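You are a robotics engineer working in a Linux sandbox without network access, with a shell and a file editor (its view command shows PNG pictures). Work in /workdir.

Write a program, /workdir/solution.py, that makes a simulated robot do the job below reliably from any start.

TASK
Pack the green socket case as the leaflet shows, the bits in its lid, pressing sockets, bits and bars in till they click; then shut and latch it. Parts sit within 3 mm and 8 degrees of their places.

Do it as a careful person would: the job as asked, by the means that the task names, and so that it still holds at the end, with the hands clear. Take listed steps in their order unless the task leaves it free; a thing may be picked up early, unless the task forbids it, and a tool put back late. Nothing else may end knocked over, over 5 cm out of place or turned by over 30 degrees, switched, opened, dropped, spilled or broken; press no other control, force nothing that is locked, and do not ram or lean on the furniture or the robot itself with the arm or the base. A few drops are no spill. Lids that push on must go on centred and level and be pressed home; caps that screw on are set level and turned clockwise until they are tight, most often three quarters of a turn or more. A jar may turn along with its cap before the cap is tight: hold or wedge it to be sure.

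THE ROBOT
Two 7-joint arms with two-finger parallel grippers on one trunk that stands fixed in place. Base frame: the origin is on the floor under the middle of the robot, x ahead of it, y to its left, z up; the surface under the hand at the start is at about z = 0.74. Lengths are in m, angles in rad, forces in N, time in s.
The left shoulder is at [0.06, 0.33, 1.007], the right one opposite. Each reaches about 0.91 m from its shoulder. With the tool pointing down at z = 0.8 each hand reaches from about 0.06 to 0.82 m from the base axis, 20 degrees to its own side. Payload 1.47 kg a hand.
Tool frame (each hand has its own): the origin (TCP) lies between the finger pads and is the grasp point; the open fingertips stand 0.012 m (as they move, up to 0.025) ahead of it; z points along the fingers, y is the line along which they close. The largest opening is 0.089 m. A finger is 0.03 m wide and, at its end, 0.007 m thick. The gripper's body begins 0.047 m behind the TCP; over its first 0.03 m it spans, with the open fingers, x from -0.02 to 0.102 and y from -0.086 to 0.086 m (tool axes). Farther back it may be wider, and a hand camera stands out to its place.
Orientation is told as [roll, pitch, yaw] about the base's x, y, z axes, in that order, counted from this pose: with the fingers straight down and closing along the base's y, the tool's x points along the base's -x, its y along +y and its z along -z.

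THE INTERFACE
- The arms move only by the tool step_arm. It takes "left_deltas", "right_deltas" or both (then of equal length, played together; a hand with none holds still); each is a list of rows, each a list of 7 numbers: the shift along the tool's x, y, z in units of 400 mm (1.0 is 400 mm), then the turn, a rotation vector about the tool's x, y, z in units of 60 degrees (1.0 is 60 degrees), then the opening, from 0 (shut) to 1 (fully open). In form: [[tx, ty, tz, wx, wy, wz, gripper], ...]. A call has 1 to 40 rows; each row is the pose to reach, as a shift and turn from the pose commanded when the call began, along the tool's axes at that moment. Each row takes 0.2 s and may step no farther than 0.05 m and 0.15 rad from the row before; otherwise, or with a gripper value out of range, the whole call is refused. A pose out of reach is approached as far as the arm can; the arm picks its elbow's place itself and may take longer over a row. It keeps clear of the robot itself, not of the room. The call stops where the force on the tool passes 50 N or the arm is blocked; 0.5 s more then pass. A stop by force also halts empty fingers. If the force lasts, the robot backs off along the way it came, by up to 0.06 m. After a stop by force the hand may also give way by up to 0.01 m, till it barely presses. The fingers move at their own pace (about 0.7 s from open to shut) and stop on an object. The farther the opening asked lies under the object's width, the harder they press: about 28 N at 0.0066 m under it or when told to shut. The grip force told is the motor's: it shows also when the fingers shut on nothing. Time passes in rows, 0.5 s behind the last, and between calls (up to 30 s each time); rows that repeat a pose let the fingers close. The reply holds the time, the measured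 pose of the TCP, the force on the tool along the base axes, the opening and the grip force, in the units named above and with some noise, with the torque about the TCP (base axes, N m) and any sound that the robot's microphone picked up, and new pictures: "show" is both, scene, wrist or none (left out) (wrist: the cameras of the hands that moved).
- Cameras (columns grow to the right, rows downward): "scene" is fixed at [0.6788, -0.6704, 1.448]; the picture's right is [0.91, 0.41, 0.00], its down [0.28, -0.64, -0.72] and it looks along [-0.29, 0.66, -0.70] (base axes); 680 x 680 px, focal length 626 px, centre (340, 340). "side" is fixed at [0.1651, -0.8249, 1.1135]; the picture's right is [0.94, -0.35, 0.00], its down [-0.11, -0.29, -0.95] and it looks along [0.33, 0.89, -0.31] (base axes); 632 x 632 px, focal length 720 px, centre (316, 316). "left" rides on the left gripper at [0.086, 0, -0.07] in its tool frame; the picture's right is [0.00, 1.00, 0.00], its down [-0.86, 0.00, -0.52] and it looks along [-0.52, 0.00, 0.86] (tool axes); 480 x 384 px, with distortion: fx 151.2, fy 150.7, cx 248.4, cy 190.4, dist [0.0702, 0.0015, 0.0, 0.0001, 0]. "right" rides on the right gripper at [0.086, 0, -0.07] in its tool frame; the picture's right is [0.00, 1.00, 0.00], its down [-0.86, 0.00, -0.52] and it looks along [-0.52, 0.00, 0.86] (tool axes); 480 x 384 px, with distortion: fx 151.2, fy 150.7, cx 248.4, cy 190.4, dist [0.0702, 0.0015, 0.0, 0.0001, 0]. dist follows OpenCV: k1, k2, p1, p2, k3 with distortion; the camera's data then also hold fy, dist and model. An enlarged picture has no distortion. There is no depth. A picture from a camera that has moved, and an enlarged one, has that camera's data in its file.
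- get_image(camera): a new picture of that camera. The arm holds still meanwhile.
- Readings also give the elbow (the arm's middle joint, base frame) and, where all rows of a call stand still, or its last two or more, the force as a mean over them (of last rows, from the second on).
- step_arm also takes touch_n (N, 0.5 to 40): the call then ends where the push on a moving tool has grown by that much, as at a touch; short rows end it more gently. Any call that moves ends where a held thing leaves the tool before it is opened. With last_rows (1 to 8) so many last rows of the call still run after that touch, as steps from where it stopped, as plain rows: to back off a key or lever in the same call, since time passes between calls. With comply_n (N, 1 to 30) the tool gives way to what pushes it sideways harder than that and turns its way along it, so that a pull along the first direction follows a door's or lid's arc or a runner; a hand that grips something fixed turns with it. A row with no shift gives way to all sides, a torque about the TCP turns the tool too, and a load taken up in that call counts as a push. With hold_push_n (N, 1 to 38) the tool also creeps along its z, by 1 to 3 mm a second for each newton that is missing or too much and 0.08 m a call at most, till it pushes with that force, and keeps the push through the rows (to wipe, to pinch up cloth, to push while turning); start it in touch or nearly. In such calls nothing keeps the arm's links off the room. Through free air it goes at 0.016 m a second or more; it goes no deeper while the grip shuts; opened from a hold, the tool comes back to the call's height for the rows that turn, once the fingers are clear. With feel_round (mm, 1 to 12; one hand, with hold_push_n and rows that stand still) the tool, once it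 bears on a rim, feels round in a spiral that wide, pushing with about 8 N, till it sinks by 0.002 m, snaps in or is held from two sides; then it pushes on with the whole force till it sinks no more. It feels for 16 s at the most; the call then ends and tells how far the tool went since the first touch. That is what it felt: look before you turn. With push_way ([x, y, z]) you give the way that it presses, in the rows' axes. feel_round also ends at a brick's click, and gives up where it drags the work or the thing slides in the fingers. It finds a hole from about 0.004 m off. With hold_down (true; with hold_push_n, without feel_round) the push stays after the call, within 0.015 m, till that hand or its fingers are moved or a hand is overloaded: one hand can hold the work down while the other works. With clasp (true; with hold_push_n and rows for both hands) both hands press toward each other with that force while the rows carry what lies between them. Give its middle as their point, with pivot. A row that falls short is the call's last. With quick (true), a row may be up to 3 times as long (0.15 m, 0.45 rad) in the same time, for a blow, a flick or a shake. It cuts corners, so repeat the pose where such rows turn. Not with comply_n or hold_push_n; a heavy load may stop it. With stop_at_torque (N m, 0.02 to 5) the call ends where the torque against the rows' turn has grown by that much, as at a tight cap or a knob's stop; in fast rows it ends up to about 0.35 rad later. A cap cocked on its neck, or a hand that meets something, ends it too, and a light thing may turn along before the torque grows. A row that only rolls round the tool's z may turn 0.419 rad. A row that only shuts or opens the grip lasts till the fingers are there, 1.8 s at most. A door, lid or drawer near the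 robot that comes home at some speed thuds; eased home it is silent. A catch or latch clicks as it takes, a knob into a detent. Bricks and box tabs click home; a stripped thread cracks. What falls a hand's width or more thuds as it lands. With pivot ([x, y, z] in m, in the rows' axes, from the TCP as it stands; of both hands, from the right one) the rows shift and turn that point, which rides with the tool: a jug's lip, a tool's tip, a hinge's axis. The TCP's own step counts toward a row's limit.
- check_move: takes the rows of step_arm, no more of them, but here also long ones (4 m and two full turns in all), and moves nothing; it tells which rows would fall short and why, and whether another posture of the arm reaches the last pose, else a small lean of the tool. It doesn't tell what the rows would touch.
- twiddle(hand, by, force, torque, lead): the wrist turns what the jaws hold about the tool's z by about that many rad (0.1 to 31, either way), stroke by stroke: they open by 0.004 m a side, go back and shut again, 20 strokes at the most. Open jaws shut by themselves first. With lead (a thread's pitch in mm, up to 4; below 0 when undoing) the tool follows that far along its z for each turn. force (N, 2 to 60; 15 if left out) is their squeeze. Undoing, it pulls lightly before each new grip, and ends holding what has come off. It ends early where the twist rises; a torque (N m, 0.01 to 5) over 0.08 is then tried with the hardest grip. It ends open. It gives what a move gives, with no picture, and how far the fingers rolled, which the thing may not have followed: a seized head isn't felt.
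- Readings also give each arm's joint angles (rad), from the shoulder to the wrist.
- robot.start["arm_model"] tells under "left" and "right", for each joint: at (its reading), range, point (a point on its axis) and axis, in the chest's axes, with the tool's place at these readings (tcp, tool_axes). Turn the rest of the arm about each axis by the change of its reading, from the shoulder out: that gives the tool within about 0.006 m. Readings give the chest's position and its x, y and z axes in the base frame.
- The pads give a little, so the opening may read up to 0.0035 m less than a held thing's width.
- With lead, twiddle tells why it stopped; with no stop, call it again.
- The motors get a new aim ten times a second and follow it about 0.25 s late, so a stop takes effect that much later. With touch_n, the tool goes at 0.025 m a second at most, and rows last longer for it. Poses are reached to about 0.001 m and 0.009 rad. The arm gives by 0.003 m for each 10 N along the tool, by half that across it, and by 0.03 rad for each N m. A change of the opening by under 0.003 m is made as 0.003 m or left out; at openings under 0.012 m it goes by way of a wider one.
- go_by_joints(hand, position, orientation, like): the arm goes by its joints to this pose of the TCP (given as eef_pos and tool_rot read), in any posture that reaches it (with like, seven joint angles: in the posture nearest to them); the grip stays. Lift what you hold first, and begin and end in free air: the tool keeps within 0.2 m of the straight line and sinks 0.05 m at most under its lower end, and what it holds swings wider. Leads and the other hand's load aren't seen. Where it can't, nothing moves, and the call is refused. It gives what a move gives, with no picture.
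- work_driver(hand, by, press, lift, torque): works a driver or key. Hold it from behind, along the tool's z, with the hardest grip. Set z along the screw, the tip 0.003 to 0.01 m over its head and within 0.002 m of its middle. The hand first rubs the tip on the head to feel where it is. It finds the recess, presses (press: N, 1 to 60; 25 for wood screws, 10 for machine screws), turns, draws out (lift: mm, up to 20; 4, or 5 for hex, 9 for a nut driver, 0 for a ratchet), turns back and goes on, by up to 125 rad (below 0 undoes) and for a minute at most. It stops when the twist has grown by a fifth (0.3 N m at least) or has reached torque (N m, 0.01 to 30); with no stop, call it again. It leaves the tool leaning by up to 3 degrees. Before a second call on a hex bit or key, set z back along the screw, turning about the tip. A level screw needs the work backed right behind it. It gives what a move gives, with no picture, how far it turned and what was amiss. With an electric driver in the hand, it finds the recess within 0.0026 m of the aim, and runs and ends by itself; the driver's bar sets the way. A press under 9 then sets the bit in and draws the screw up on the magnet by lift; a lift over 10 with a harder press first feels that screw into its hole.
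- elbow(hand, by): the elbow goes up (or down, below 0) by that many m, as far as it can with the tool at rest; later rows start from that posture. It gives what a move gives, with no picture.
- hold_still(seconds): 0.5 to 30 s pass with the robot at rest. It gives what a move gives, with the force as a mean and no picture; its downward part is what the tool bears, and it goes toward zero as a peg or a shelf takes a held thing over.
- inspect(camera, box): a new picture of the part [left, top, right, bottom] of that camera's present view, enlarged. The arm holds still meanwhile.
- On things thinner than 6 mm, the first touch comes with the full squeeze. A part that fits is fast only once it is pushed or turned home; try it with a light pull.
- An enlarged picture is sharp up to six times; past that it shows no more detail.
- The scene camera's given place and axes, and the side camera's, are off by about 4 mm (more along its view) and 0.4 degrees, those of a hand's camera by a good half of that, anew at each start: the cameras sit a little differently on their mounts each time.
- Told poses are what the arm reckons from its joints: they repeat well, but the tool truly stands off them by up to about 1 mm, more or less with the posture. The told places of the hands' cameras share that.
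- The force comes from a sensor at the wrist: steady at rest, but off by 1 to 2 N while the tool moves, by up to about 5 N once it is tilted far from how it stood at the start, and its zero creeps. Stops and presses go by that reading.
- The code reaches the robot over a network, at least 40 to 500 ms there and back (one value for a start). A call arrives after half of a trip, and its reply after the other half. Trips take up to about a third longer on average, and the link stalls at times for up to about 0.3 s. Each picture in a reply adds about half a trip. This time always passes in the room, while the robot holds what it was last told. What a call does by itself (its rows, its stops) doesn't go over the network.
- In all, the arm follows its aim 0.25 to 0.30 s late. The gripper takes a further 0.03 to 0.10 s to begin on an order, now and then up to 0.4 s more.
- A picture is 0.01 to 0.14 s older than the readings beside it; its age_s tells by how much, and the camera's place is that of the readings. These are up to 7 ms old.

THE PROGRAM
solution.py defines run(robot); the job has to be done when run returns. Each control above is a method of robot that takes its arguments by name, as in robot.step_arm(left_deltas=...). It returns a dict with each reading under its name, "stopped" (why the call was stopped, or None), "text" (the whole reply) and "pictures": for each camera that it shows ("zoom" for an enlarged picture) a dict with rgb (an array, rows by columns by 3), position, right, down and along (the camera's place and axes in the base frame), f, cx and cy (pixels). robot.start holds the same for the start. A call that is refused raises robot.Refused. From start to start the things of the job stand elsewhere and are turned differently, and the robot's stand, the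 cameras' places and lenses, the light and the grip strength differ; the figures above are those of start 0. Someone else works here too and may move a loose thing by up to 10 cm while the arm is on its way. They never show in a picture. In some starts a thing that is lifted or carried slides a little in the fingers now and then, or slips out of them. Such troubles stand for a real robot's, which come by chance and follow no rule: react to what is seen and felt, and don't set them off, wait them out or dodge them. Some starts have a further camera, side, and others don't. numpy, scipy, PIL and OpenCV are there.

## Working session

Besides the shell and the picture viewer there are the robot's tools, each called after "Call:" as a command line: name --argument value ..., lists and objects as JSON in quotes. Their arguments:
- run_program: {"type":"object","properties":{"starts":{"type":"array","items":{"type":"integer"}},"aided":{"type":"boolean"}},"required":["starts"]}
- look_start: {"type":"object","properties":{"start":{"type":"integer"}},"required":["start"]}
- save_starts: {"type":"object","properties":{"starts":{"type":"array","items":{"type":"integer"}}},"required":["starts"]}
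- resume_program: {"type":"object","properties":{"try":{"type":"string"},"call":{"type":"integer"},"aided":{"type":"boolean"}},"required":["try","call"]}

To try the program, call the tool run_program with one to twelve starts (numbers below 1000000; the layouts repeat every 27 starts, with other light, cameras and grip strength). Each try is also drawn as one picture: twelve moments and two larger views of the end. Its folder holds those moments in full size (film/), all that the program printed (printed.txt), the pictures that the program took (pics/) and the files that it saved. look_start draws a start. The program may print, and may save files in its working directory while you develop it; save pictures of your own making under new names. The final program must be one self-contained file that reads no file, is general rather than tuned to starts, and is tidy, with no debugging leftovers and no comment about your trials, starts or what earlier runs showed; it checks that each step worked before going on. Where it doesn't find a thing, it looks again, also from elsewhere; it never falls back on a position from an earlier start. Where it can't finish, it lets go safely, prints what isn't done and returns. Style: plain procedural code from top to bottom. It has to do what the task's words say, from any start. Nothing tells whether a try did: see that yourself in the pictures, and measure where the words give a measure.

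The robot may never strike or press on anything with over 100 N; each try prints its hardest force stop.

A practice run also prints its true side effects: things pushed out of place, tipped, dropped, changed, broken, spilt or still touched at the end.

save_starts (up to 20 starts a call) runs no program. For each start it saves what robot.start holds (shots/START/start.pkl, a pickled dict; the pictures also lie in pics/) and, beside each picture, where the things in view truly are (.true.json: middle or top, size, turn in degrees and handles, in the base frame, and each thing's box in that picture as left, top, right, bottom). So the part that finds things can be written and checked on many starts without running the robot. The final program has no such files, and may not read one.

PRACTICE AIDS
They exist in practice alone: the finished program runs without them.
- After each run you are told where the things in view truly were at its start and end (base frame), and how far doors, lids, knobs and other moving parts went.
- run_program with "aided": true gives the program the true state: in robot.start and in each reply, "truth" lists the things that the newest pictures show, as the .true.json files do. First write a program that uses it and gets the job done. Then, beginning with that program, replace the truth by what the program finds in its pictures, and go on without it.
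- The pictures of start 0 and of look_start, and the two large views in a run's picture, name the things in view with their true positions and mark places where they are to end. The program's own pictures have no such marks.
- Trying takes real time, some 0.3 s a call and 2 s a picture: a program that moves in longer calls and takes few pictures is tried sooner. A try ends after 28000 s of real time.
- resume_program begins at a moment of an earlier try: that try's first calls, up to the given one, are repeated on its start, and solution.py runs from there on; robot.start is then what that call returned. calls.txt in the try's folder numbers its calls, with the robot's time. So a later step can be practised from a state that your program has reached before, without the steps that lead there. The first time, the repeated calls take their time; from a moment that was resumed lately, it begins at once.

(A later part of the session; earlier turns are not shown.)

```bash
cd /workdir && cat src/60_planning.py src/70_handling.py
```

```text
# ---------------------------------------------------------------- choosing grips and stops on the way

def skew(a, b):
    """The angle between the axes of two poses of a part."""
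    return np.arccos(np.clip(a[:3, 0] @ b[:3, 0], -1, 1))


def carried(tool, part_pose, goal):
    """The tool's pose after the least turn and the shift that bring the part from its pose to the goal."""
    axis = unit(np.cross(part_pose[:3, 0], goal[:3, 0]))
    return shift(*goal[:3, 3]) @ turn(*axis * skew(part_pose, goal)) @ shift(*-part_pose[:3, 3]) @ tool


def turns_needed(part, pose):
    """How often the part has to be tipped by a quarter turn till it stands or lies as in its seat."""
    return round(abs(part["seat"][2, 0] - np.sign(pose[2, 0]) * is_upright(pose)))


def grip_styles(part, pose):
    """Ways to take the part: yaws, roll and lean, where on the part (along, up) and on the pad (x, behind the tip),
    the width between the pads, and a cost, which is 0 for the grip that can seat it. In mm and degrees."""
    kind, width, length, both_ways = part["kind"], part["width"] / MM, part["length"] / MM, (0, 180)
    if is_upright(pose):
        thin_end_up = {"bit": [(-7, width), (11, 7)], "bar": [(8, 12)]} if pose[2, 0] > 0 else {}
        return [(range(0, 360, 15), 0, lean, 0, up, x, back - (kind == "bar"), across, cost)
                for up, across in thin_end_up.get(kind, [(length / 2 - 9, width)]) for lean, x, back, cost in
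                [(0, 0, 1, 0.1 * turns_needed(part, pose)), (25, -4, 3, 0.5), (-25, 4, 3, 0.5),
                 (55, 6.5, 3.5, 1), (-35, -8.5, 3.5, 1)]]
    if kind == "ratchet":
        return [(both_ways, roll, lean, along, -4, x, 4 if roll else 6.5, 14, cost) for roll, lean, along, x, cost in
                [(0, 0, -10, 0, 0), (0, 0, -30, 0, 1), (0, 25, -14, -8, 1), (0, -25, -14, 8, 1),
                 (12, 0, -10, 0, 1.2), (-12, 0, -10, 0, 1.2)]]
    if kind == "bar":
        width, places = 12, (-6, -25, 15) if length > 100 else (5,)
    else:
        places = (1.5, -9, -20, -28) if kind == "bit" else (0, 6, -6, 12, -12, 20, -20)
    styles = [(both_ways, roll, 0, along, 0, 0, 3.5 if roll else 5 - (kind == "bar"), width,
               0 if kind != "socket" and along == places[0] and not roll else 0.1 + abs(along) / 30 + abs(roll) / 12)
              for along in places for roll in (0, 11, -11)]
    places = {"socket": (0, 6, -6), "bit": (-10, -17), "bar": places}[kind]
    styles += [(both_ways, roll, lean, along, 0, x, 3.5 - (kind == "bar") - bool(roll), width, 0.3 + abs(roll) / 8)
               for along in places for roll in (0, 11, -11)
               for lean, x in [(20, -7), (-20, 7), (35, -7), (-35, 6.5), (55, -8.5)]]
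    if length < 80:
        styles += [((90, 270), 0, lean, 0, 0, x, back, length, 1.5) for lean, x, back in
                   [(0, 0, 5), (0, 10, 5), (0, -10, 5), (25, -10, 4), (-25, 10, 4), (45, -10, 4)]]
    if kind == "socket":
        styles += [((90, 270), 0, 0, 0, 0, x, 5, length, 2) for x in (15, -15)]
    if kind == "bit":
        styles += [((yaw,), 0, 0, 12, 0, x, 3, 7, 1.5) for yaw, x in [(0, 11), (180, -11)]]
    if not is_aloft(part, pose):
        return styles
    if kind == "bar":
        styles += [(both_ways, 0, lean, along, 0, x, back, across, 2)
                   for along, across in [(9 - length / 2, 17), (length / 2 - 15, 11)]
                   for lean, x, back in [(0, 0, 4), (20, -7, 2.5), (-20, 7, 2.5)]]
    if kind == "bit":
        styles += [(both_ways, roll, lean, 20, 0, x, 3.5, 6, 2)
                   for roll in (0, 11, -11) for lean, x in [(45, -11.5), (-35, 10.5)]]
    by_the_rims = (3, 6, width / 2) if kind == "socket" else None
    return styles + [(yaws, roll, lean, along, up, x, back, across, cost + up / 4)
                     for yaws, roll, lean, along, _, x, back, across, cost in styles
                     for up in (yaws != both_ways and by_the_rims or (back - 2,)) if up > 1]


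def usable_grips(job, part, pose, least_room):
    """The grips on the part at that pose for which there is room and reach, the easiest first."""
    axis = UP if is_upright(pose) else pose[:3, 0]
    level = shift(*pose[:3, 3]) @ (np.eye(4) if axis is UP else turn(z=heading(axis)) @ turn(y=-np.arcsin(axis[2])))
    grips = []
    for yaws, roll, lean, along, up, x, back, width, cost in grip_styles(part, pose):
        pad = turn(y=lean * DEG) @ shift(-x * MM, 0, back * MM - tip_reach(width * MM))
        grips += [{"tool": level @ tool_pose((along * MM, 0, up * MM), yaw * DEG, (roll * DEG, 0)) @ pad,
                   "width": width * MM, "seats": cost == 0, "tips": abs(lean) > 30 and not roll, "cost": cost}
                  for yaw in yaws]
    tools, widths = np.array([grip["tool"] for grip in grips]), np.array([grip["width"] for grip in grips])
    margins = np.array((6, 2.5, 1.3) if is_aloft(part, pose) else (6, 2.5)) * MM
    blocks, room = obstacles(job, part), np.zeros((len(margins), len(grips)))
    for width, (i, margin) in itertools.product(set(widths), enumerate(margins)):
        alike = widths == width
        room[i, alike] = np.minimum(clearance(blocks, tools[alike], gripper_balls(width + 2 * margin)), margin)
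    in_closing = np.minimum.accumulate(room[::-1])[::-1]
    room = np.where(in_closing < 0, in_closing, room)
    if room.max() <= least_room:
        return []
    failures = [sum(gap(tool, failed)[0] < 0.006 and gap(tool, failed)[1] < 0.3 for failed in part["failed grips"])
                for tool in tools]
    askew = np.abs(tools[:, :3, 1] @ pose[:3, 0]) * is_upright(pose)
    usable = []
    for hand in HANDS:
        costs = strain(room.max(0), reach(job, hand, tools), least_room) + 1.5 * np.square(failures) + 10 * askew
        usable += [{**grip, "hand": hand, "opening": grip["width"] + 2 * margins[rooms.argmax()], "room": rooms.max(),
                    "cost": grip["cost"] + cost} for grip, rooms, cost in zip(grips, room.T, costs) if cost < 12]
    return sorted(usable, key=lambda grip: grip["cost"])


def seating_tools(job, part, tool, pose):
    """The tool poses with which a part, taken at that pose, may go into its seat."""
    seat, yaw = job["case"] @ part["seat"], heading(job["case"][:, 0])
    if part["kind"] == "socket":
        turns = [turn(z=yaw + way * 90 * DEG - yaw_and_lean(tool)[0]) for way in (1, -1)]
    else:
        turns = [turn(z=heading(seat[:, 0]) - heading(pose[:, 0]))]
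    return [carried(change @ tool, change @ pose, seat) for change in turns]


def free_spots(job, part, pose):
    """Places on the cloth where the part can be put down, the handiest first."""
    low, high = job["room"]["cloth"]
    points = GRID[::8, ::8].reshape(-1, 3) + 0.01 * UP
    points = points[np.all((points > low + (0.05, 0.03, -1)) & (points < high - (0.03, 0.03, -1)), axis=1)]
    room = distance_to(obstacles(job, part), points)
    way = norm(points - pose[:3, 3]) + 1.5 * norm(points - (job["case"] @ part["seat"])[:3, 3])
    chosen = []
    for i in np.argsort(way - 6 * np.minimum(room, 0.07)):
        if room[i] > 0.03 and all(norm(points[i] - point) > 0.055 for point in chosen):
            chosen.append(points[i])
    return chosen[:16]


def ways_to_put_down(job, part, pose, grips, least_room):
    """Grips together with a pose of the tool that puts the part down elsewhere, the easiest first."""
    blocks, places, ways = obstacles(job, part), free_spots(job, part, pose), []
    for hand, tip in itertools.product(HANDS, (0, 90, -90) if turns_needed(part, pose) else (0,)):
        fitting = 0
        for grip in grips:
            if grip["hand"] != hand or (tip and not grip["tips"]) or fitting == 2 or not places:
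                continue
            tipping = turn(*grip["tool"][:3, 1] * tip * DEG)
            tool, tipped = tipping @ grip["tool"], tipping @ pose
            rest = turn(z=heading(tipped[:, 0])) @ part["rest"]
            if is_upright(tipped):
                rest = shift(z=part["length"] / 2) @ turn(y=-np.sign(tipped[2, 0]) * 90 * DEG)
            tool, balls = carried(tool, tipped, rest), gripper_balls(grip["opening"])
            topples = rest[2, 0] < -0.7 and part["kind"] != "socket"
            no_gain = tip and turns_needed(part, rest) >= turns_needed(part, pose)
            if topples or no_gain or clearance([], shift(z=TABLE)[None] @ tool, balls)[0] < 0.003:
                continue
            fitting += 1
            moves = np.array([shift(*place[:2], TABLE) @ turn(z=yaw * DEG)
                              for place in places for yaw in range(0, 360, 30)])
            room = np.minimum(clearance(blocks, moves @ tool, balls),
                              clearance(blocks, shift(z=0.008) @ moves @ rest, part_balls(part, np.eye(4))) - 0.008)
            costs = strain(room, reach(job, hand, moves @ tool), max(least_room, 0.002))
            costs += 0.06 * (np.arange(len(moves)) // 12) + 0.15 * norm(rotation_vector(moves))
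            ways += [{**grip, "goal": move @ tool, "rest": move @ rest, "cost": grip["cost"] + cost}
                     for move, cost in zip(moves, costs) if cost < 12]
    return sorted(ways, key=lambda way: way["cost"])


def best_way(job, part, pose, stops, least_room):
    """The first move of the easiest way to seat the part with that many stops on the table, or None."""
    grips = usable_grips(job, part, pose, least_room) if stops >= turns_needed(part, pose) else []
    if stops == 0:
        ways = []
        for hand in HANDS:
            direct = [{**grip, "goal": goal, "rest": None} for grip in grips if grip["seats"] and grip["hand"] == hand
                      for goal in seating_tools(job, part, grip["tool"], pose)]
            if direct:
                goals = np.array([way["goal"] for way in direct])
                costs = strain(wall_room(job, goals) / 4, reach(job, hand, goals), 0.0025)
                ways += [{**way, "cost": way["cost"] + cost + 0.15 * gap(way["tool"], way["goal"])[1]}
                         for way, cost in zip(direct, costs) if cost < 12]
        return min(ways, key=lambda way: way["cost"], default=None)
    best, tried = None, []
    for way in ways_to_put_down(job, part, pose, grips, least_room):
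        if len(tried) > 40 or (best and way["cost"] + 3 * stops + 0.6 > best["cost"]):
            break
        rest = way["rest"]
        if turns_needed(part, rest) >= stops:
            continue
        if all(gap(rest, before)[0] > 0.01 or skew(rest, before) > 1.2 for before in tried):
            tried.append(rest)
            onward = best_way(job, part, rest, stops - 1, least_room)
            if onward and (not best or way["cost"] + onward["cost"] + 3 < best["cost"]):
                best = {**way, "cost": way["cost"] + onward["cost"] + 3}
            tried += [rest] * (0 if stops == 1 else 8 if not onward else 20)
    return best


def next_move(job, part):
    """The grip, the hand and the goal of the part's next move."""
    for least_room in (0.7 * MM, -2.5 * MM):
        best = None
        for stops in range(4):
            if best and best["cost"] < 3 * stops + 0.8:
                break
            way = best_way(job, part, part["pose"], stops, least_room)
            if way and (not best or way["cost"] < best["cost"]):
                best = way
        if best:
            return best
    forget_place(part)
    raise Setback(f"there is no way to take the {part['name']}")


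# ---------------------------------------------------------------- taking parts up and putting them down

def rise(job, hand, opening=None):
    glide(job, hand, raised(job[hand]["aim"]), opening, 0.015)


def ease_off(job, hand):
    """Take the push off without moving the tool."""
    arm = job[hand]
    play(job, hand, line(arm["aim"], moved_to(arm["aim"], arm["pose"][:3, 3]), 0.02))


def release(job, hand, margin):
    """Open the fingers by the margin on each side, and further while they still pinch something."""
    arm = job[hand]
    for _ in range(3):
        play(job, hand, [arm["aim"]], arm["width"] + 2 * margin)
        if arm["squeeze"] < 8:
            break
    arm["part"] = None


def slide_clear(job, hand):
    """Draw the held part out from under the latch flap, if it lies there."""
    arm = job[hand]
    ways = np.array([shift(*way) @ arm["aim"] for far in (0, 0.008, 0.016, 0.024, 0.032) for way in ring(0, far, 8)])
    free = clearance(case_blocks(job["case"])[:2], shift(z=0.004) @ ways, part_balls(arm["part"], arm["hold"])) > -0.003
    free[1:] &= clearance(obstacles(job, arm["part"]), ways[1:], gripper_balls(arm["width"])) > 0
    if free.argmax() > 0:
        feel(job, hand, shift(z=0.001) @ ways[free.argmax()], 6)


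def holds_fast(job, hand):
    """Lift the gripped part by stages; if the hand comes to bear the case as well, set it back and say so."""
    arm = job[hand]
    ease_off(job, hand)
    start, heaviest = arm["aim"], 4.8 if arm["part"]["kind"] == "ratchet" else 2.8
    for height in (0.005, 0.012, 0.03):
        glide(job, hand, shift(z=height) @ start, pace=0.003)
        log("pull", arm["idle force"][2] - arm["force"][2])  #dev
        if arm["idle force"][2] - arm["force"][2] > heaviest:
            glide(job, hand, start, pace=0.002)
            return True
    return False


def squared(hold):
    """A part's pose in the tool once the pads have centred it and laid it along or across themselves."""
    x, y, z = hold[:3, 0]
    goal = shift(hold[0, 3], 0, hold[2, 3])
    goal[:3, 0] = unit(np.array((0, y, 0) if abs(y) > 0.8 else (x, 0, z)))
    return carried(hold, hold, goal)


def take(job, part, way):
    """Grip the part and lift it. Returns False if it lies otherwise than the way supposed, or holds fast."""
    hand = way["hand"]
    arm, supposed = job[hand], part["pose"]
    park(job, other(hand))
    part["failed grips"].append(way["tool"])
    travel(job, hand, way["tool"], way["opening"])
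    sight_part(job, hand, part)
    tool = carried(way["tool"], supposed, part["pose"])
    room = clearance(obstacles(job, part), tool[None], gripper_balls(way["opening"]))[0]
    cramped = room < min(way["room"], MM) - MM
    if cramped or gap(supposed, part["pose"])[0] > 0.005 or skew(supposed, part["pose"]) > 10 * DEG:
        part["failed grips"].pop()
        return False
    settle(job, hand, shift(z=0.016 if is_upright(supposed) and not way["tips"] else 0.03) @ tool)
    arm["idle force"] = arm["force"]
    if feel(job, hand, tool, 5) and arm["pose"][2, 3] > tool[2, 3] + 0.002:
        job["stale"] = True
        raise Setback(f"the fingers met something over the {part['name']}")
    play(job, hand, [arm["aim"]], 0)
    if abs(arm["width"] - way["width"]) > min(0.005, way["width"] / 2):
        if arm["width"] < 0.003:
            forget_place(part)
        play(job, hand, [arm["aim"]], way["opening"])
        raise Setback(f"the fingers did not close on the {part['name']}")
    arm["part"], arm["hold"] = part, squared(inverse(moved_to(tool, arm["pose"][:3, 3])) @ part["pose"])
    pose, seat, part["pose"] = part["pose"], job["case"] @ part["seat"], None
    if is_aloft(part, pose) and holds_fast(job, hand):
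        release(job, hand, 0.002)
        part["seated"] = part["kind"] != "ratchet" and gap(pose, seat)[0] < 0.005 and skew(pose, seat) < 12 * DEG
        part["pose"] = seat if part["seated"] else pose
    else:
        part["failed grips"].pop()
        slide_clear(job, hand)
    rise(job, hand)
    return arm["part"] is not None


def fingertip_holds(part):
    """Ways to set the fingertips on the part, astride it or with a corner behind an end of it: the opening, the tool's
    poses, and the direction along the part in which they can push it, or 0 where they bear down on it."""
    def tools(along, up, opening, yaws, lean, offsets):
        point = apply(pose, (along, 0, 0)) + up * UP
        return np.array([tool_pose(point, heading(pose[:, 0]) + yaw * DEG, (0, lean * DEG))
                         @ shift(x * MM, y * MM, -tip_reach(opening)) for yaw in yaws for x, y in offsets])

    pose, middle, all_round, on_edge = part["pose"], colour_offset(part), range(0, 360, 45), [(0, 0), (10, 0), (-10, 0)]
    if is_upright(pose):
        return [(0, tools(np.sign(pose[2, 0]) * part["length"] / 2, 0, 0, all_round, 0, on_edge), 0)]
    firsts, lasts, radii, _ = stretches(part).T * MM
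    radius = radii[np.searchsorted(lasts, middle)]
    return [(0, tools(middle, radius, 0, all_round, 0, on_edge), 0),
            (1.5 * radius, tools(middle, 0.66 * radius, 1.5 * radius, (0, 180), 0, on_edge), 0),
            *[(0, tools(end - 0.009 * way, radii[0] - 0.006, 0, range(0, 360, 90), 35, [(15, 0), (15, 4), (15, -4)]), way)
              for end, way in [(firsts[0], 1), (lasts[0], -1)]]]


def drag_strokes(job, part):
    """Ways to shift the part, plainly or with a turn: the effort, and the moves step by step."""
    pose, strokes = part["pose"], []
    middle = colour_spot(part, pose)
    to_square = wrap(heading(job["case"][:, 0]) - heading(pose[:, 0]) + np.arange(8) * 45 * DEG)
    twists = [0] + [twist for twist in to_square if 0.1 < abs(twist) < 1.8 and not is_upright(pose)]
    directions = ring(0, 1, 16) @ job["case"][:3, :3].T
    for twist, direction, far in itertools.product(twists, directions, (3, 6, 9, 13, 18, 25, 34, 46)):
        moves = [shift(*middle + share * far * MM * direction) @ turn(z=share * twist) @ shift(*-middle)
                 for share in np.linspace(0, 1, 10)]
        strokes.append((far / 20 + abs(twist), np.array(moves)))
    return sorted(strokes, key=lambda stroke: stroke[0])


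def doubt_of_drag(part, end, opening, pushes):
    """How unlikely that hold is to bring the part to that pose. Shut fingertips on top of a lying part can roll and
    turn it but slip along it, a push only works along it, and what has been tried has not worked."""
    pose = part["pose"]
    way = colour_spot(part, end) - colour_spot(part, pose)
    along = way @ pose[:3, 0] * (not is_upright(pose))
    if pushes and (pushes * along < max(0.85 * norm(way), 0.005) or skew(pose, end) > 0.5):
        return np.inf
    tried = sum(hold == (opening, pushes) and gap(end, aim)[0] < 0.008 and skew(end, aim) < 0.3
                for hold, aim in part["drags"])
    return 3 * tried ** 2 + (0 if pushes else abs(along) / 0.02 if opening else 1 + abs(along) / 0.002)


def way_to_drag(job, part):
    """The best way to move the part with the fingertips to where it can be gripped, or else to a new, open place."""
    blocks, balls = obstacles(job, part), part_balls(part, shift(z=0.002) @ part["pose"])
    least, holds = min(clearance(blocks, np.eye(4)[None], balls)[0], 0) - 0.002, fingertip_holds(part)
    best = {"cost": np.inf, "frees": False}
    for effort, moves in drag_strokes(job, part):
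        if best["cost"] < effort + 2 or clearance(blocks, moves, balls).min() < least:
            continue
        end = moves[-1] @ part["pose"]
        grips = usable_grips(job, part, end, 1.2 * MM)
        openness = min(distance_to(blocks, colour_spot(part, end) + 0.012 * UP), 0.02)
        newness = min(0.015, gap(end, part["pose"])[0], *[gap(end, aim)[0] for _, aim in part["drags"]])
        effort += grips[0]["cost"] if grips else 55 - (openness + newness) / MM
        for (opening, tools, pushes), hand in itertools.product(holds, HANDS):
            cost = effort + doubt_of_drag(part, end, opening, pushes)
            if cost < best["cost"]:
                paths = (moves[::3, None] @ tools).reshape(-1, 4, 4)
                costs = strain(clearance(blocks, paths, gripper_balls(opening)), reach(job, hand, paths), 0)
                costs = cost + costs.reshape(-1, len(tools)).max(0) + 0.5 * (np.arange(len(tools)) % 3 > 0)
                if costs.min() < best["cost"]:
                    best = {"cost": costs.min(), "frees": bool(grips), "hand": hand, "tool": tools[costs.argmin()],
                            "opening": opening, "pushes": pushes, "move": moves[-1]}
    return best


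def drag(job, part, way):
    """Set the fingertips on or behind the part and move it along."""
    hand, tool = way["hand"], way["tool"]
    arm = job[hand]
    log("--- drag", part["name"], hand, fmt((way["move"] @ tool - tool)[:2, 3]), "twist %.0f" % (rotation_vector(way["move"])[2] / DEG), "cost %.1f hold %.0f/%d" % (way["cost"], way["opening"] / MM, way["pushes"]), "from", fmt((inverse(job["case"]) @ part["pose"])[:3, 3]), fmt((inverse(job["case"]) @ part["pose"])[:3, 0], 1, 2))  #dev
    part["drags"].append(((way["opening"], way["pushes"]), way["move"] @ part["pose"]))
    park(job, other(hand))
    travel(job, hand, tool, way["opening"])
    settle(job, hand, shift(z=0.02) @ tool)
    if way["pushes"]:
        feel(job, hand, tool, 3)
    else:
        feel(job, hand, shift(z=-0.008) @ tool, 3)
        glide(job, hand, shift(z=-0.003) @ arm["aim"])
    feel(job, hand, way["move"] @ arm["aim"], 20)
    dragged = shift(z=tool[2, 3] - arm["pose"][2, 3]) @ arm["pose"] @ inverse(tool)
    part["pose"], part["failed grips"] = dragged @ part["pose"], []
    ease_off(job, hand)
    rise(job, hand)
    if off_case(job["case"], part["pose"][:3, 3]) < 0:
        track_case(job, hand, apply(inverse(job["case"]), part["pose"][:3, 3]) * (1, 0.6, 0), 0.1)


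def put_down(job, hand, way):
    """Set the held part on the table."""
    arm = job[hand]
    part = arm["part"]
    travel(job, hand, way["goal"])
    sight_held(job, hand)
    tool = carried(way["goal"], way["goal"] @ arm["hold"], way["rest"])
    glide(job, hand, shift(z=0.03) @ tool, pace=0.015)
    for _ in range(3):
        touched = feel(job, hand, shift(z=-0.012) @ tool, 3.5)
        log("put down at", fmt(arm["pose"][2, 3] - tool[2, 3]))  #dev
        if arm["pose"][2, 3] < tool[2, 3] + 0.003:
            break
    if not touched or arm["pose"][2, 3] > tool[2, 3] + 0.006:
        job["stale"] = True
        raise Setback("there is no bare table where the part was to be put down")
    release(job, hand, (way["opening"] - way["width"]) / 2)
    part["pose"] = way["rest"]
    rise(job, hand)


def put_aside(job, part, clear_of):
    """Try to take the part to a place on the table well clear of those blocks. Returns False if there is no way."""
    pose = part["pose"]
    ways = [way for way in ways_to_put_down(job, part, pose, usable_grips(job, part, pose, 0), 0)
            if distance_to(clear_of, way["rest"][:3, 3]) > part["length"]]
    if ways and take(job, part, ways[0]):
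        put_down(job, ways[0]["hand"], ways[0])
    return bool(ways)


def work_free(job, part):
    """Drag a part that the fingers cannot get round to where they can; lift the ratchet out if that hems it in."""
    ratchet = the_ratchet(job)
    for _ in range(5):
        examine(job, hand_by(job, part["pose"]), part)
        if usable_grips(job, part, part["pose"], 0.7 * MM) or len(part["drags"]) == 15:
            break
        way = way_to_drag(job, part)
        by_ratchet = part is not ratchet and distance_to(part_blocks([ratchet]), part["pose"][:3, 3]) < 0.035
        if by_ratchet and (len(part["drags"]) > 1 or not way["frees"]) and len(ratchet["failed grips"]) < 3:
            log("--- ratchet out")  #dev
            ratchet["seated"] = False
            if put_aside(job, ratchet, []):
                continue
        if np.isinf(way["cost"]):
            break
        drag(job, part, way)


def free_hand(job, hand):
    """After a setback: lift the hand, and put down what it still holds, at another spot each time that fails."""
    arm = job[hand]
    tried = [arm["aim"][:2, 3]]
    for _ in range(8):
        try:
            play(job, hand, line(arm["aim"], raised(arm["aim"]), 0.015))
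            if not arm["part"]:
                return
            grip = {"hand": hand, "tool": arm["aim"], "width": arm["width"], "opening": arm["width"] + 0.01,
                    "tips": False, "cost": 0}
            ways = [way for way in ways_to_put_down(job, arm["part"], arm["aim"] @ arm["hold"], [grip], 0)
                    if norm(way["rest"][:2, 3] - tried).min() > 0.04]
            if ways and len(tried) < 4:
                tried.append(ways[0]["rest"][:2, 3])
                put_down(job, hand, ways[0])
            else:
                feel(job, hand, shift(z=-0.09) @ arm["aim"], 3)
                release(job, hand, 0.005)
        except (Setback, job["robot"].Refused) as setback:
            print(f"Setback in freeing the {hand} hand: {setback}")


def back_away(job, hand):
    """Open the fingers, draw them back and lift the hand."""
    arm = job[hand]
    if not arm["parked"]:
        ease_off(job, hand)
        play(job, hand, [arm["aim"]], max(arm["opening"], 0.022))
        play(job, hand, line(arm["aim"], arm["aim"] @ shift(z=-0.035), 0.005))
        play(job, hand, line(arm["aim"], raised(arm["aim"], TABLE + 0.13), 0.015))
```

```bash
cd /workdir && cat src/10_geometry.py src/20_arm.py src/30_pictures.py src/35_fit.py
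```

```text
"""Pack the socket case, then shut and latch it."""
import itertools
import time  #dev

import cv2
import numpy as np
from scipy import ndimage, optimize
from scipy.spatial.transform import Rotation

MM = 0.001
DEG = np.pi / 180
HANDS = ("left", "right")


class Setback(Exception):
    """A step did not work out; the caller looks again and starts it anew."""


# ---------------------------------------------------------------- geometry

UP = np.array([0.0, 0.0, 1.0])
DOWN = np.diag([-1.0, 1.0, -1.0, 1.0])


def shift(x=0.0, y=0.0, z=0.0):
    pose = np.eye(4)
    pose[:3, 3] = x, y, z
    return pose


def turn(x=0.0, y=0.0, z=0.0):
    pose = np.eye(4)
    pose[:3, :3] = cv2.Rodrigues(np.array([x, y, z], float))[0]
    return pose


def inverse(pose):
    return np.linalg.inv(pose)


def moved_to(pose, position):
    return shift(*(position - pose[:3, 3])) @ pose


def apply(pose, points):
    return np.asarray(points, float) @ pose[:3, :3].T + pose[:3, 3]


def rotation_vector(pose):
    return Rotation.from_matrix(pose[..., :3, :3]).as_rotvec()


def norm(vectors):
    return np.linalg.norm(vectors, axis=-1)


def unit(vectors):
    return vectors / np.maximum(norm(vectors), 1e-12)[..., None]


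def wrap(angle):
    return (angle + np.pi) % (2 * np.pi) - np.pi


def heading(vector):
    return np.arctan2(vector[1], vector[0])


def gap(a, b):
    """Distance and angle between two poses."""
    cosine = (np.sum(a[:3, :3] * b[:3, :3]) - 1) / 2
    return norm(a[:3, 3] - b[:3, 3]), np.arccos(np.clip(cosine, -1, 1))


def tool_pose(position, yaw, lean=(0.0, 0.0)):
    return shift(*position) @ turn(z=yaw) @ turn(lean[0], lean[1]) @ DOWN


def yaw_and_lean(pose):
    upright = pose @ DOWN
    yaw = np.arctan2(upright[1, 0] - upright[0, 1], upright[0, 0] + upright[1, 1])
    return yaw, rotation_vector(turn(z=-yaw) @ upright)[:2]


def line(start, end, pace=0.04, winding=0):
    """Tool poses from start to end, a row apart; winding adds whole turns about the vertical."""
    (yaw0, lean0), (yaw1, lean1) = yaw_and_lean(start), yaw_and_lean(end)
    sweep = wrap(yaw1 - yaw0) + 2 * np.pi * winding
    way = end[:3, 3] - start[:3, 3]
    rows = int(np.ceil(max(norm(way) / pace, np.hypot(sweep, 1.3 * norm(lean1 - lean0)) / 0.135, 1)))
    return [tool_pose(start[:3, 3] + t * way, yaw0 + t * sweep, lean0 + t * (lean1 - lean0))
            for t in np.arange(1, rows + 1) / rows]


# ---------------------------------------------------------------- the arms

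FULL_OPENING = 0.089
FELL_SHORT = "the arm fell short"


def tip_reach(opening):
    """How far the fingertips stand ahead of the TCP; they swing on links 55 mm long."""
    return np.sqrt(0.055 ** 2 - (opening / 2 - 0.009) ** 2) - 0.030


def listen(job, reply):
    sounds = " ".join(row for row in reply["text"].split("\n") if row.startswith("heard"))
    job["clicked"] |= "snap" in sounds or "click" in sounds


def note_readings(job, reply):
    for hand in HANDS:
        arm = job[hand]
        pose = shift(*reply[hand + "_eef_pos"])
        pose[:3, :3] = Rotation.from_euler("xyz", reply[hand + "_tool_rot"]).as_matrix()
        arm["pose"] = pose @ DOWN
        arm["joints"] = np.array(reply[hand + "_joint angles"], float)
        arm["force"] = np.array(reply[hand + "_ft_force"], float)
        arm["width"] = float(reply[hand + "_gripper_width"])
        arm["squeeze"] = float(reply[hand + "_grasp_force"])


def forward(arm, joints):
    """Tool poses, joint places and joint axes for a batch of joint angles."""
    model = arm["model"]
    rotation = np.tile(arm["chest"][:3, :3], (len(joints), 1, 1))
    offset = np.tile(arm["chest"][:3, 3], (len(joints), 1))
    places, axes = [], []
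    for point, axis, angle in zip(model["point"], unit(model["axis"]), (joints - model["at"]).T):
        places.append(rotation @ point + offset)
        axes.append(rotation @ axis)
        rotation = rotation @ Rotation.from_rotvec(angle[:, None] * axis).as_matrix()
        offset = places[-1] - rotation @ point
    poses = np.tile(np.eye(4), (len(joints), 1, 1))
    poses[:, :3, :3] = rotation @ model["tool_axes"].T
    poses[:, :3, 3] = rotation @ model["tcp"] + offset
    return poses, np.stack(places, 1), np.stack(axes, 1)


def solve_joints(arm, joints, goals, rounds):
    """Least-motion inverse kinematics: the joints, what is left of the error, and the joint places."""
    for _ in range(rounds + 1):
        poses, places, axes = forward(arm, joints)
        error = np.hstack([goals[:, :3, 3] - poses[:, :3, 3],
                           0.3 * rotation_vector(goals[:, :3, :3] @ poses[:, :3, :3].transpose(0, 2, 1))])
        if norm(error).max() < 0.5 * MM:
            break
        columns = np.concatenate([np.cross(axes, poses[:, None, :3, 3] - places), 0.3 * axes], 2)
        square = columns.transpose(0, 2, 1) @ columns + 1e-4 * np.eye(6)
        step = (columns @ np.linalg.solve(square, error[..., None]))[..., 0]
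        joints = joints + step / np.maximum(np.abs(step).max(1, keepdims=True) / 0.4, 1)
    return joints, norm(error), places


def shoulder(arm):
    return apply(arm["chest"], arm["model"]["point"][0])


def easy_postures(arm, goals):
    """The elbow-up joints for each goal, reached from a posture that faces it."""
    outward = goals[:, :3, 3] - 0.25 * goals[:, :3, 2] - shoulder(arm)
    bearing = heading(outward.T)
    upright = goals @ DOWN
    yaw = np.arctan2(upright[:, 1, 0] - upright[:, 0, 1], upright[:, 0, 0] + upright[:, 1, 1])
    sense = np.sign(arm["model"]["axis"][0][2])
    seeds = np.tile([0.0, 0.2, 0.0, 1.9, 0.0, 1.04, 0.0], (len(goals), 1))
    seeds[:, 0] = sense * bearing
    seeds[:, 6] = sense * wrap(bearing - yaw + np.pi)
    joints, error, places = solve_joints(arm, seeds, goals, 14)
    joints[:, 6] = wrap(joints[:, 6])
    return joints, error, places


def slack(arm, joints, error):
    """How far postures are from the joints' ends and from a stretched elbow, in rad; below 0 if out of reach."""
    low, high = arm["model"]["range"].T
    room = np.minimum(joints - low, high - joints)
    room[:, 3] = np.minimum(joints[:, 3] - 0.45, 2 * (high[3] - joints[:, 3]) + 0.05)
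    return np.where(error < 2 * MM, room.min(1), -1.0)


def arm_line(arm, tools):
    """Points along the arm, from the shoulder to the fingers, with the tool at each of these poses."""
    places = np.concatenate([easy_postures(arm, tools)[2], tools[:, None, :3, 3]], axis=1)
    return np.linspace(places[:, :-1], places[:, 1:], 8).reshape(-1, 3)


def row_to(arm, pose):
    change = inverse(arm["aim"]) @ pose
    return [*map(float, change[:3, 3] / 0.4), *map(float, rotation_vector(change) / (60 * DEG)),
            arm["opening"] / FULL_OPENING]


def play(job, hand, poses, opening=None, **options):
    """Send the tool through the poses, a row each. Returns why it stopped, or None."""
    arm = job[hand]
    if opening is not None:
        arm["opening"] = float(np.clip(opening, 0, FULL_OPENING))
    for first in range(0, len(poses), 40):
        rows = [row_to(arm, pose) for pose in poses[first:first + 40]]
        reply = job["robot"].step_arm(**{hand + "_deltas": rows}, **options)
        note_readings(job, reply)
        listen(job, reply)
        arm["aim"] = poses[first + len(rows) - 1]
        distance, angle = gap(arm["aim"], arm["pose"])
        log_move(job, hand, reply, len(rows), options)  #dev
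        fell_short = distance - 1.2 * MM * norm(arm["force"]) > 6 * MM or angle > 0.1
        if reply["stopped"] or fell_short:
            arm["aim"] = arm["pose"] if angle > 0.02 else moved_to(arm["aim"], arm["pose"][:3, 3])
        if arm["part"] and arm["width"] < 0.003:
            arm["part"]["last at"], arm["part"] = arm["pose"][:3, 3], None
            raise Setback("it has slipped out of the fingers")
        if reply["stopped"] or fell_short:
            return reply["stopped"] or FELL_SHORT
    return None


def give(arm, direction):
    """Where to aim, per metre of over-travel, so that the springy arm pushes purely along the direction."""
    poses, places, axes = forward(arm, arm["joints"][None])
    columns = np.cross(axes[0], apply(poses[0], [0, 0, 0.025]) - places[0])
    way = columns.T @ columns @ direction
    return 0.3 * direction + 0.7 * way / (way @ direction)


# ---------------------------------------------------------------- pictures

# Two mixes of red, green and blue in which the checks of the tablecloth cancel out.
UNCHECKED = np.array([[-0.548, 0.458, 1.090], [-0.624, 1.619, -0.995]], np.float32)
# Middle of the hue and its half width in degrees, and the least saturation.
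HUES = {"red": (3, 8, 0.42), "orange": (21, 8, 0.50), "yellow": (50, 11, 0.42), "green": (133, 21, 0.28),
        "blue": (227, 10, 0.3), "purple": (275, 16, 0.30), "pink": (339, 12, 0.22),
        "shell": (146, 18, 0.20), "cloth": (204, 12, 0.12), "floor": (28, 12, 0.16)}
LAYERS = ["edge", *HUES, "white", "dark", "chrome", "busy"]
EDGE_BINS = 8


def camera_pose(picture):
    pose = shift(*picture["position"])
    axes = np.stack([picture["right"], picture["down"], picture["along"]], 1)
    pose[:3, :3] = Rotation.from_matrix(axes).as_matrix()
    return pose


def colour_cast(picture):
    """How the camera shows grey things, as red, green and blue relative to green."""
    colours = np.float32(cv2.blur(np.asarray(picture["rgb"]), (4, 4))[::4, ::4]).reshape(-1, 3)
    colours = colours[(colours.max(1) < 245) & (colours.min(1) > 30)]
    shares, cast = colours / colours[:, 1:2], np.ones(3, np.float32)
    for tinted in (0.4, 0.25, 0.15):
        cast = np.median([cast, *shares[np.ptp(shares / cast, axis=1) < tinted]], axis=0)
    return cast


def ring(centre, radius, count=12):
    angles = np.arange(count) * 2 * np.pi / count
    return np.asarray(centre) + radius * np.stack([np.cos(angles), np.sin(angles), 0 * angles], 1)


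def photograph(job, hand, points):
    """An enlarged picture of the points, taken by the hand's camera."""
    arm = job[hand]
    lens = arm["lens"]
    seen = apply(inverse(arm["pose"] @ arm["mount"]), points)
    flat = np.clip(seen[:, :2] / np.maximum(seen[:, 2:], 0.02), -2, 2)
    square = (flat ** 2).sum(1, keepdims=True)
    flat *= 1 + lens["dist"][0] * square + lens["dist"][1] * square ** 2
    pixels = flat * [lens["f"], lens["fy"]] + [lens["cx"], lens["cy"]]
    size = np.array(lens["rgb"].shape[1::-1])
    half = size / 2 * np.clip((np.ptp(pixels, axis=0) / size).max(), 1 / 6, 0.8)
    middle = np.clip((pixels.min(0) + pixels.max(0)) / 2, half, size - half)
    box = [int(round(side)) for side in (*(middle - half), *(middle + half))]
    reply = job["robot"].inspect(camera=hand, box=box)
    listen(job, reply)
    picture = reply["pictures"]["zoom"]
    arm["pose"] = camera_pose(picture) @ inverse(arm["mount"])
    return {"rgb": np.asarray(picture["rgb"]), "f": picture["f"], "centre": np.array([picture["cx"], picture["cy"]]),
            "camera": shift(*arm["pose"][:3, :3] @ arm["mount_error"]) @ camera_pose(picture),
            "tool": arm["pose"], "width": arm["width"], "cast": arm["cast"], "layers": {}}


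def project(view, points):
    """Pixel places and depths of the points."""
    seen = (points - view["camera"][:3, 3]) @ view["camera"][:3, :3]
    depth = np.maximum(seen[..., 2], 0.01)
    return seen[..., :2] * (view["f"] / depth)[..., None] + (view["centre"] - 0.5), depth


def ramp(value, low, high):
    return np.clip((value - low) / (high - low), 0, 1)


def balanced(view):
    """The view's colours without the camera's cast; overexposed parts stay white."""
    return np.float32(np.minimum(view["rgb"] / view["cast"], 255 / view["cast"].max()))


def develop(view):
    """Colours, and edges other than those of the cloth's pattern."""
    soft = cv2.GaussianBlur(balanced(view), (0, 0), 1.0)
    mixes = soft @ UNCHECKED.T
    level = cv2.GaussianBlur(soft.max(2), (0, 0), 3) + 25
    slopes = np.stack([cv2.Sobel(mixes, -1, 1, 0), cv2.Sobel(mixes, -1, 0, 1)], -1)
    strength = norm(slopes)
    slope = np.where(strength[..., :1] > strength[..., 1:], slopes[:, :, 0], slopes[:, :, 1]) / level[..., None]
    across, down = (np.ascontiguousarray(1000 * part, np.int16) for part in np.moveaxis(slope, 2, 0))
    view["layers"].update(hsv=np.float16(cv2.cvtColor(soft, cv2.COLOR_RGB2HSV)), plain=np.float16(mixes[..., 0]),
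                          direction=np.float16(np.arctan2(slope[..., 0], -slope[..., 1])),
                          lines=cv2.Canny(across, down, 170, 300, L2gradient=True) > 0)


def likeness(view, name):
    """How well each pixel fits the name, from 0 to 1."""
    layers = view["layers"]
    hue, saturation, value = np.float32(np.moveaxis(layers["hsv"], 2, 0))
    if name == "white":
        return ramp(saturation, 0.3, 0.2) * (1 - likeness(view, "dark"))
    if name == "dark":
        brightest = cv2.blur(cv2.dilate(value, np.ones((61, 61), np.uint8)), (61, 61))
        return ramp(value / np.maximum(brightest, 1), 0.55, 0.35)
    if name == "chrome":
        return ramp(saturation, 0.3, 0.2) * ramp(value / (np.percentile(value, 25) + 5), 1.5, 2.0)
    if name == "busy":
        plain = np.uint8(np.clip(layers["plain"], 0, 255))
        ground = cv2.medianBlur(plain, 101)
        contrast = cv2.blur(cv2.absdiff(plain, ground) / (np.float32(ground) + 20), (9, 9))
        texture = cv2.blur(np.float32(layers["lines"]), (31, 31))
        return ramp(contrast, 0.04, 0.12) * ramp(texture, 0.04, 0.07) * (1 - likeness(view, "cloth"))
    middle, half, least = HUES[name]
    off = np.abs((hue - middle + 180) % 360 - 180)
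    return ramp(off, half + 2, half - 2) * ramp(saturation, least - 0.06, least + 0.06) * ramp(value, 20, 35)


def edge_distances(view):
    """For each direction, how many pixels each pixel lies from the nearest edge that runs that way."""
    lines, direction = view["layers"]["lines"], np.float32(view["layers"]["direction"])
    near = [np.abs(wrap(2 * direction - 2 * np.pi * i / EDGE_BINS)) < 48 * DEG for i in range(EDGE_BINS)]
    return np.stack([cv2.distanceTransform(np.uint8(~(lines & chosen)), cv2.DIST_L2, 5) for chosen in near])


def layer(view, name):
    """The likeness from 0 to 255, or for "edge" the distances in quarters of a pixel; kept as bytes."""
    layers = view["layers"]
    if not layers:
        develop(view)
    if name not in layers:
        values = 4 * np.minimum(edge_distances(view), 63) if name == "edge" else 255 * likeness(view, name)
        layers[name] = np.uint8(values + 0.5)
    return layers[name]


def clear_pixels(view, solids):
    """The pixels that none of the solids, given by their corners, cover."""
    clear = np.zeros(view["rgb"].shape[:2], np.uint8)
    clear[3:-3, 3:-3] = 1
    for corners in solids:
        hull = cv2.convexHull(np.int32(np.clip(project(view, corners)[0], -9000, 9000)))
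        cv2.fillConvexPoly(clear, hull, 0)
    return clear > 0


# ---------------------------------------------------------------- fitting models to pictures
# A model is a table of marks. Each has a place, the direction of its edge, the direction from which it can be
# seen, a radius by which it lies out on a round body's outline, the layer that it is to match, and a weight.

def marks(points, weight, match="edge", along=(1, 0, 0), facing=(0, 0, 0), radius=0.0):
    table = np.zeros((len(points), 12))
    table[:, :3], table[:, 3:6], table[:, 6:9] = np.asarray(points) * MM, unit(np.asarray(along, float)), facing
    table[:, 9:] = radius * MM, LAYERS.index(match), weight / len(points)
    return table


def stroke(start, end, weight, count=6, facing=(0, 0, 0)):
    return marks(np.linspace(start, end, 2 * count + 1)[1::2], weight, "edge", np.subtract(end, start), facing)


def circle(centre, radius, weight, count=16):
    spokes = ring(0, 1, count)
    return marks(centre + radius * spokes, weight, along=np.cross(spokes, (0, 0, 1)))


def frame(x0, x1, y0, y1, z, weight, count=3):
    corners = [(x0, y0, z), (x1, y0, z), (x1, y1, z), (x0, y1, z)]
    return np.vstack([stroke(corners[i - 1], corners[i], weight / 4, count) for i in range(4)])


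def patch(xs, ys, z, weight, match):
    return marks(list(itertools.product(xs, ys, [z])), weight, match)


def flanks(x0, x1, radius, weight, match="edge", count=8):
    """Both outlines of a cylinder that lies along x."""
    axis = np.linspace((x0, 0, 0), (x1, 0, 0), count)
    return np.vstack([marks(axis, weight / 2, match, radius=side * radius) for side in (1, -1)])


def hoop(x, radius, weight, match="edge", face=0, count=20):
    """A circle round x: on the cylinder's side, or on the end face that looks toward face * x."""
    spokes = np.roll(ring(0, 1, count), 1, axis=1)
    return marks((x, 0, 0) + radius * spokes, weight, match, np.cross(spokes, (1, 0, 0)),
                 (face, 0, 0) if face else spokes)


def placed(model, pose, scale=1.0):
    """The model moved to the pose, with its weights scaled."""
    directions = model[:, 3:9].reshape(-1, 2, 3) @ pose[:3, :3].T
    return np.hstack([apply(pose, model[:, :3]), directions.reshape(-1, 6), model[:, 9:] * (1, 1, scale)])


def pixel_index(view, pixels):
    rows, columns = view["rgb"].shape[:2]
    whole = (pixels + 0.5).astype(int)
    return np.clip(whole[..., 1], 0, rows - 1) * columns + np.clip(whole[..., 0], 0, columns - 1)


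def aspect(view, clear, model, poses):
    """For each pose: where the marks lie on the body, which face the camera, which show, and their edges' bins."""
    rotations, places, radii = poses[:, :3, :3], poses[:, None, :3, 3], model[:, 9]
    to_eye = (view["camera"][:3, 3] - places) @ rotations - model[:, :3]
    sideways = np.cross(model[:, 3:6], to_eye)
    points = model[:, :3] + sideways * (radii / np.sqrt(np.maximum(norm(sideways) ** 2 - radii ** 2, 1e-6)))[..., None]
    pixels = project(view, points @ rotations.transpose(0, 2, 1) + places)[0]
    ahead = project(view, (points + MM * model[:, 3:6]) @ rotations.transpose(0, 2, 1) + places)[0] - pixels
    bins = np.round(np.arctan2(ahead[..., 1], ahead[..., 0]) / np.pi * EDGE_BINS).astype(int) % EDGE_BINS
    facing = (unit(to_eye) * model[:, 6:9]).sum(-1) >= 0.2 * norm(model[:, 6:9])
    facing &= norm(sideways) >= 2 * np.abs(radii)
    return points, facing, facing & clear.ravel()[pixel_index(view, pixels)], bins


def agreement(views, clears, model, poses, tolerance, share):
    """How well the poses, in groups that lie near their first, match the views: about 0 to 1."""
    aspects = [aspect(view, clear, model, poses[:, 0]) for view, clear in zip(views, clears)]
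    facing, times_shown = np.sum([each[1:3] for each in aspects], axis=0)
    total, wanted = 0.0, np.maximum(model[:, 11], 0)
    for view, clear, (points, _, shown, bins) in zip(views, clears, aspects):
        pixels, depth = project(view, points[:, None] @ poses[..., :3, :3].swapaxes(2, 3) + poses[..., None, :3, 3])
        index = pixel_index(view, pixels)
        weights = (shown * model[:, 11] / np.maximum(times_shown, 1))[:, None]
        for number in np.unique(model[:, 10]).astype(int):
            chosen = model[:, 10] == number
            values = layer(view, LAYERS[number]).ravel()
            if number == 0:
                distance = values[index[..., chosen] + clear.size * bins[:, None, chosen]] / np.float32(4)
                match = 1 / (1 + (distance / (0.7 + tolerance * view["f"] / depth[:, :1, chosen])) ** 2)
            else:
                match = values[index[..., chosen]] / np.float32(255)
            total = total + (match * weights[..., chosen]).sum(-1)
    possible = (times_shown > 0) @ wanted + 0.03 * np.abs(model[:, 11]).sum() / len(views)
    return total / np.maximum(possible, share * (facing > 0) @ wanted)[:, None]


def fit(views, model, guesses, spread, axes=np.eye(4), hidden=(), rounds=12, share=0.0):
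    """The pose near one of the guesses that matches the views best, and its agreement.

    spread tells how far it may lie from a guess: three shifts in mm and three turns in degrees along the axes.
    hidden lists solids that stand before the thing; share is how much of it has to show for a full score."""
    random = np.random.default_rng(0)
    clears = [clear_pixels(view, hidden) for view in views]
    guesses = np.reshape(guesses, (-1, 4, 4))
    scale = np.array(spread) * np.repeat([MM, DEG], 3)
    offsets = np.zeros((len(guesses), 6))
    extent = max(scale[:3].max(), MM)
    for step in np.geomspace(1, 0.12 * MM / extent, rounds):
        tries = random.normal(size=(len(guesses), 48 if len(guesses) > 4 else 160, 6)) * step * (scale > 0)
        tries *= random.uniform(size=(*tries.shape[:2], 1)) * 1.2 + 0.2
        tries[:, 0] = 0
        tries += offsets[:, None]
        changes = (tries * scale).reshape(-1, 2, 3) @ axes[:3, :3].T
        poses = np.repeat(guesses, tries.shape[1], axis=0)
        poses[:, :3, 3] += changes[:, 0]
        poses[:, :3, :3] = Rotation.from_rotvec(changes[:, 1]).as_matrix() @ poses[:, :3, :3]
        poses = poses.reshape(len(guesses), -1, 4, 4)
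        scores = np.vstack([agreement(views, clears, model, poses[i:i + 8], 0.25 * MM + 0.4 * step * extent, share)
                            for i in range(0, len(poses), 8)])
        scores -= 0.002 * norm(tries) ** 2
        best = scores.argmax(1)
        kept = np.argsort(-scores.max(1))[:max(2, int(0.7 * len(guesses)))]
        guesses, offsets = guesses[kept], tries[kept, best[kept]]
    return poses[kept[0], best[kept[0]]], scores.max()
```

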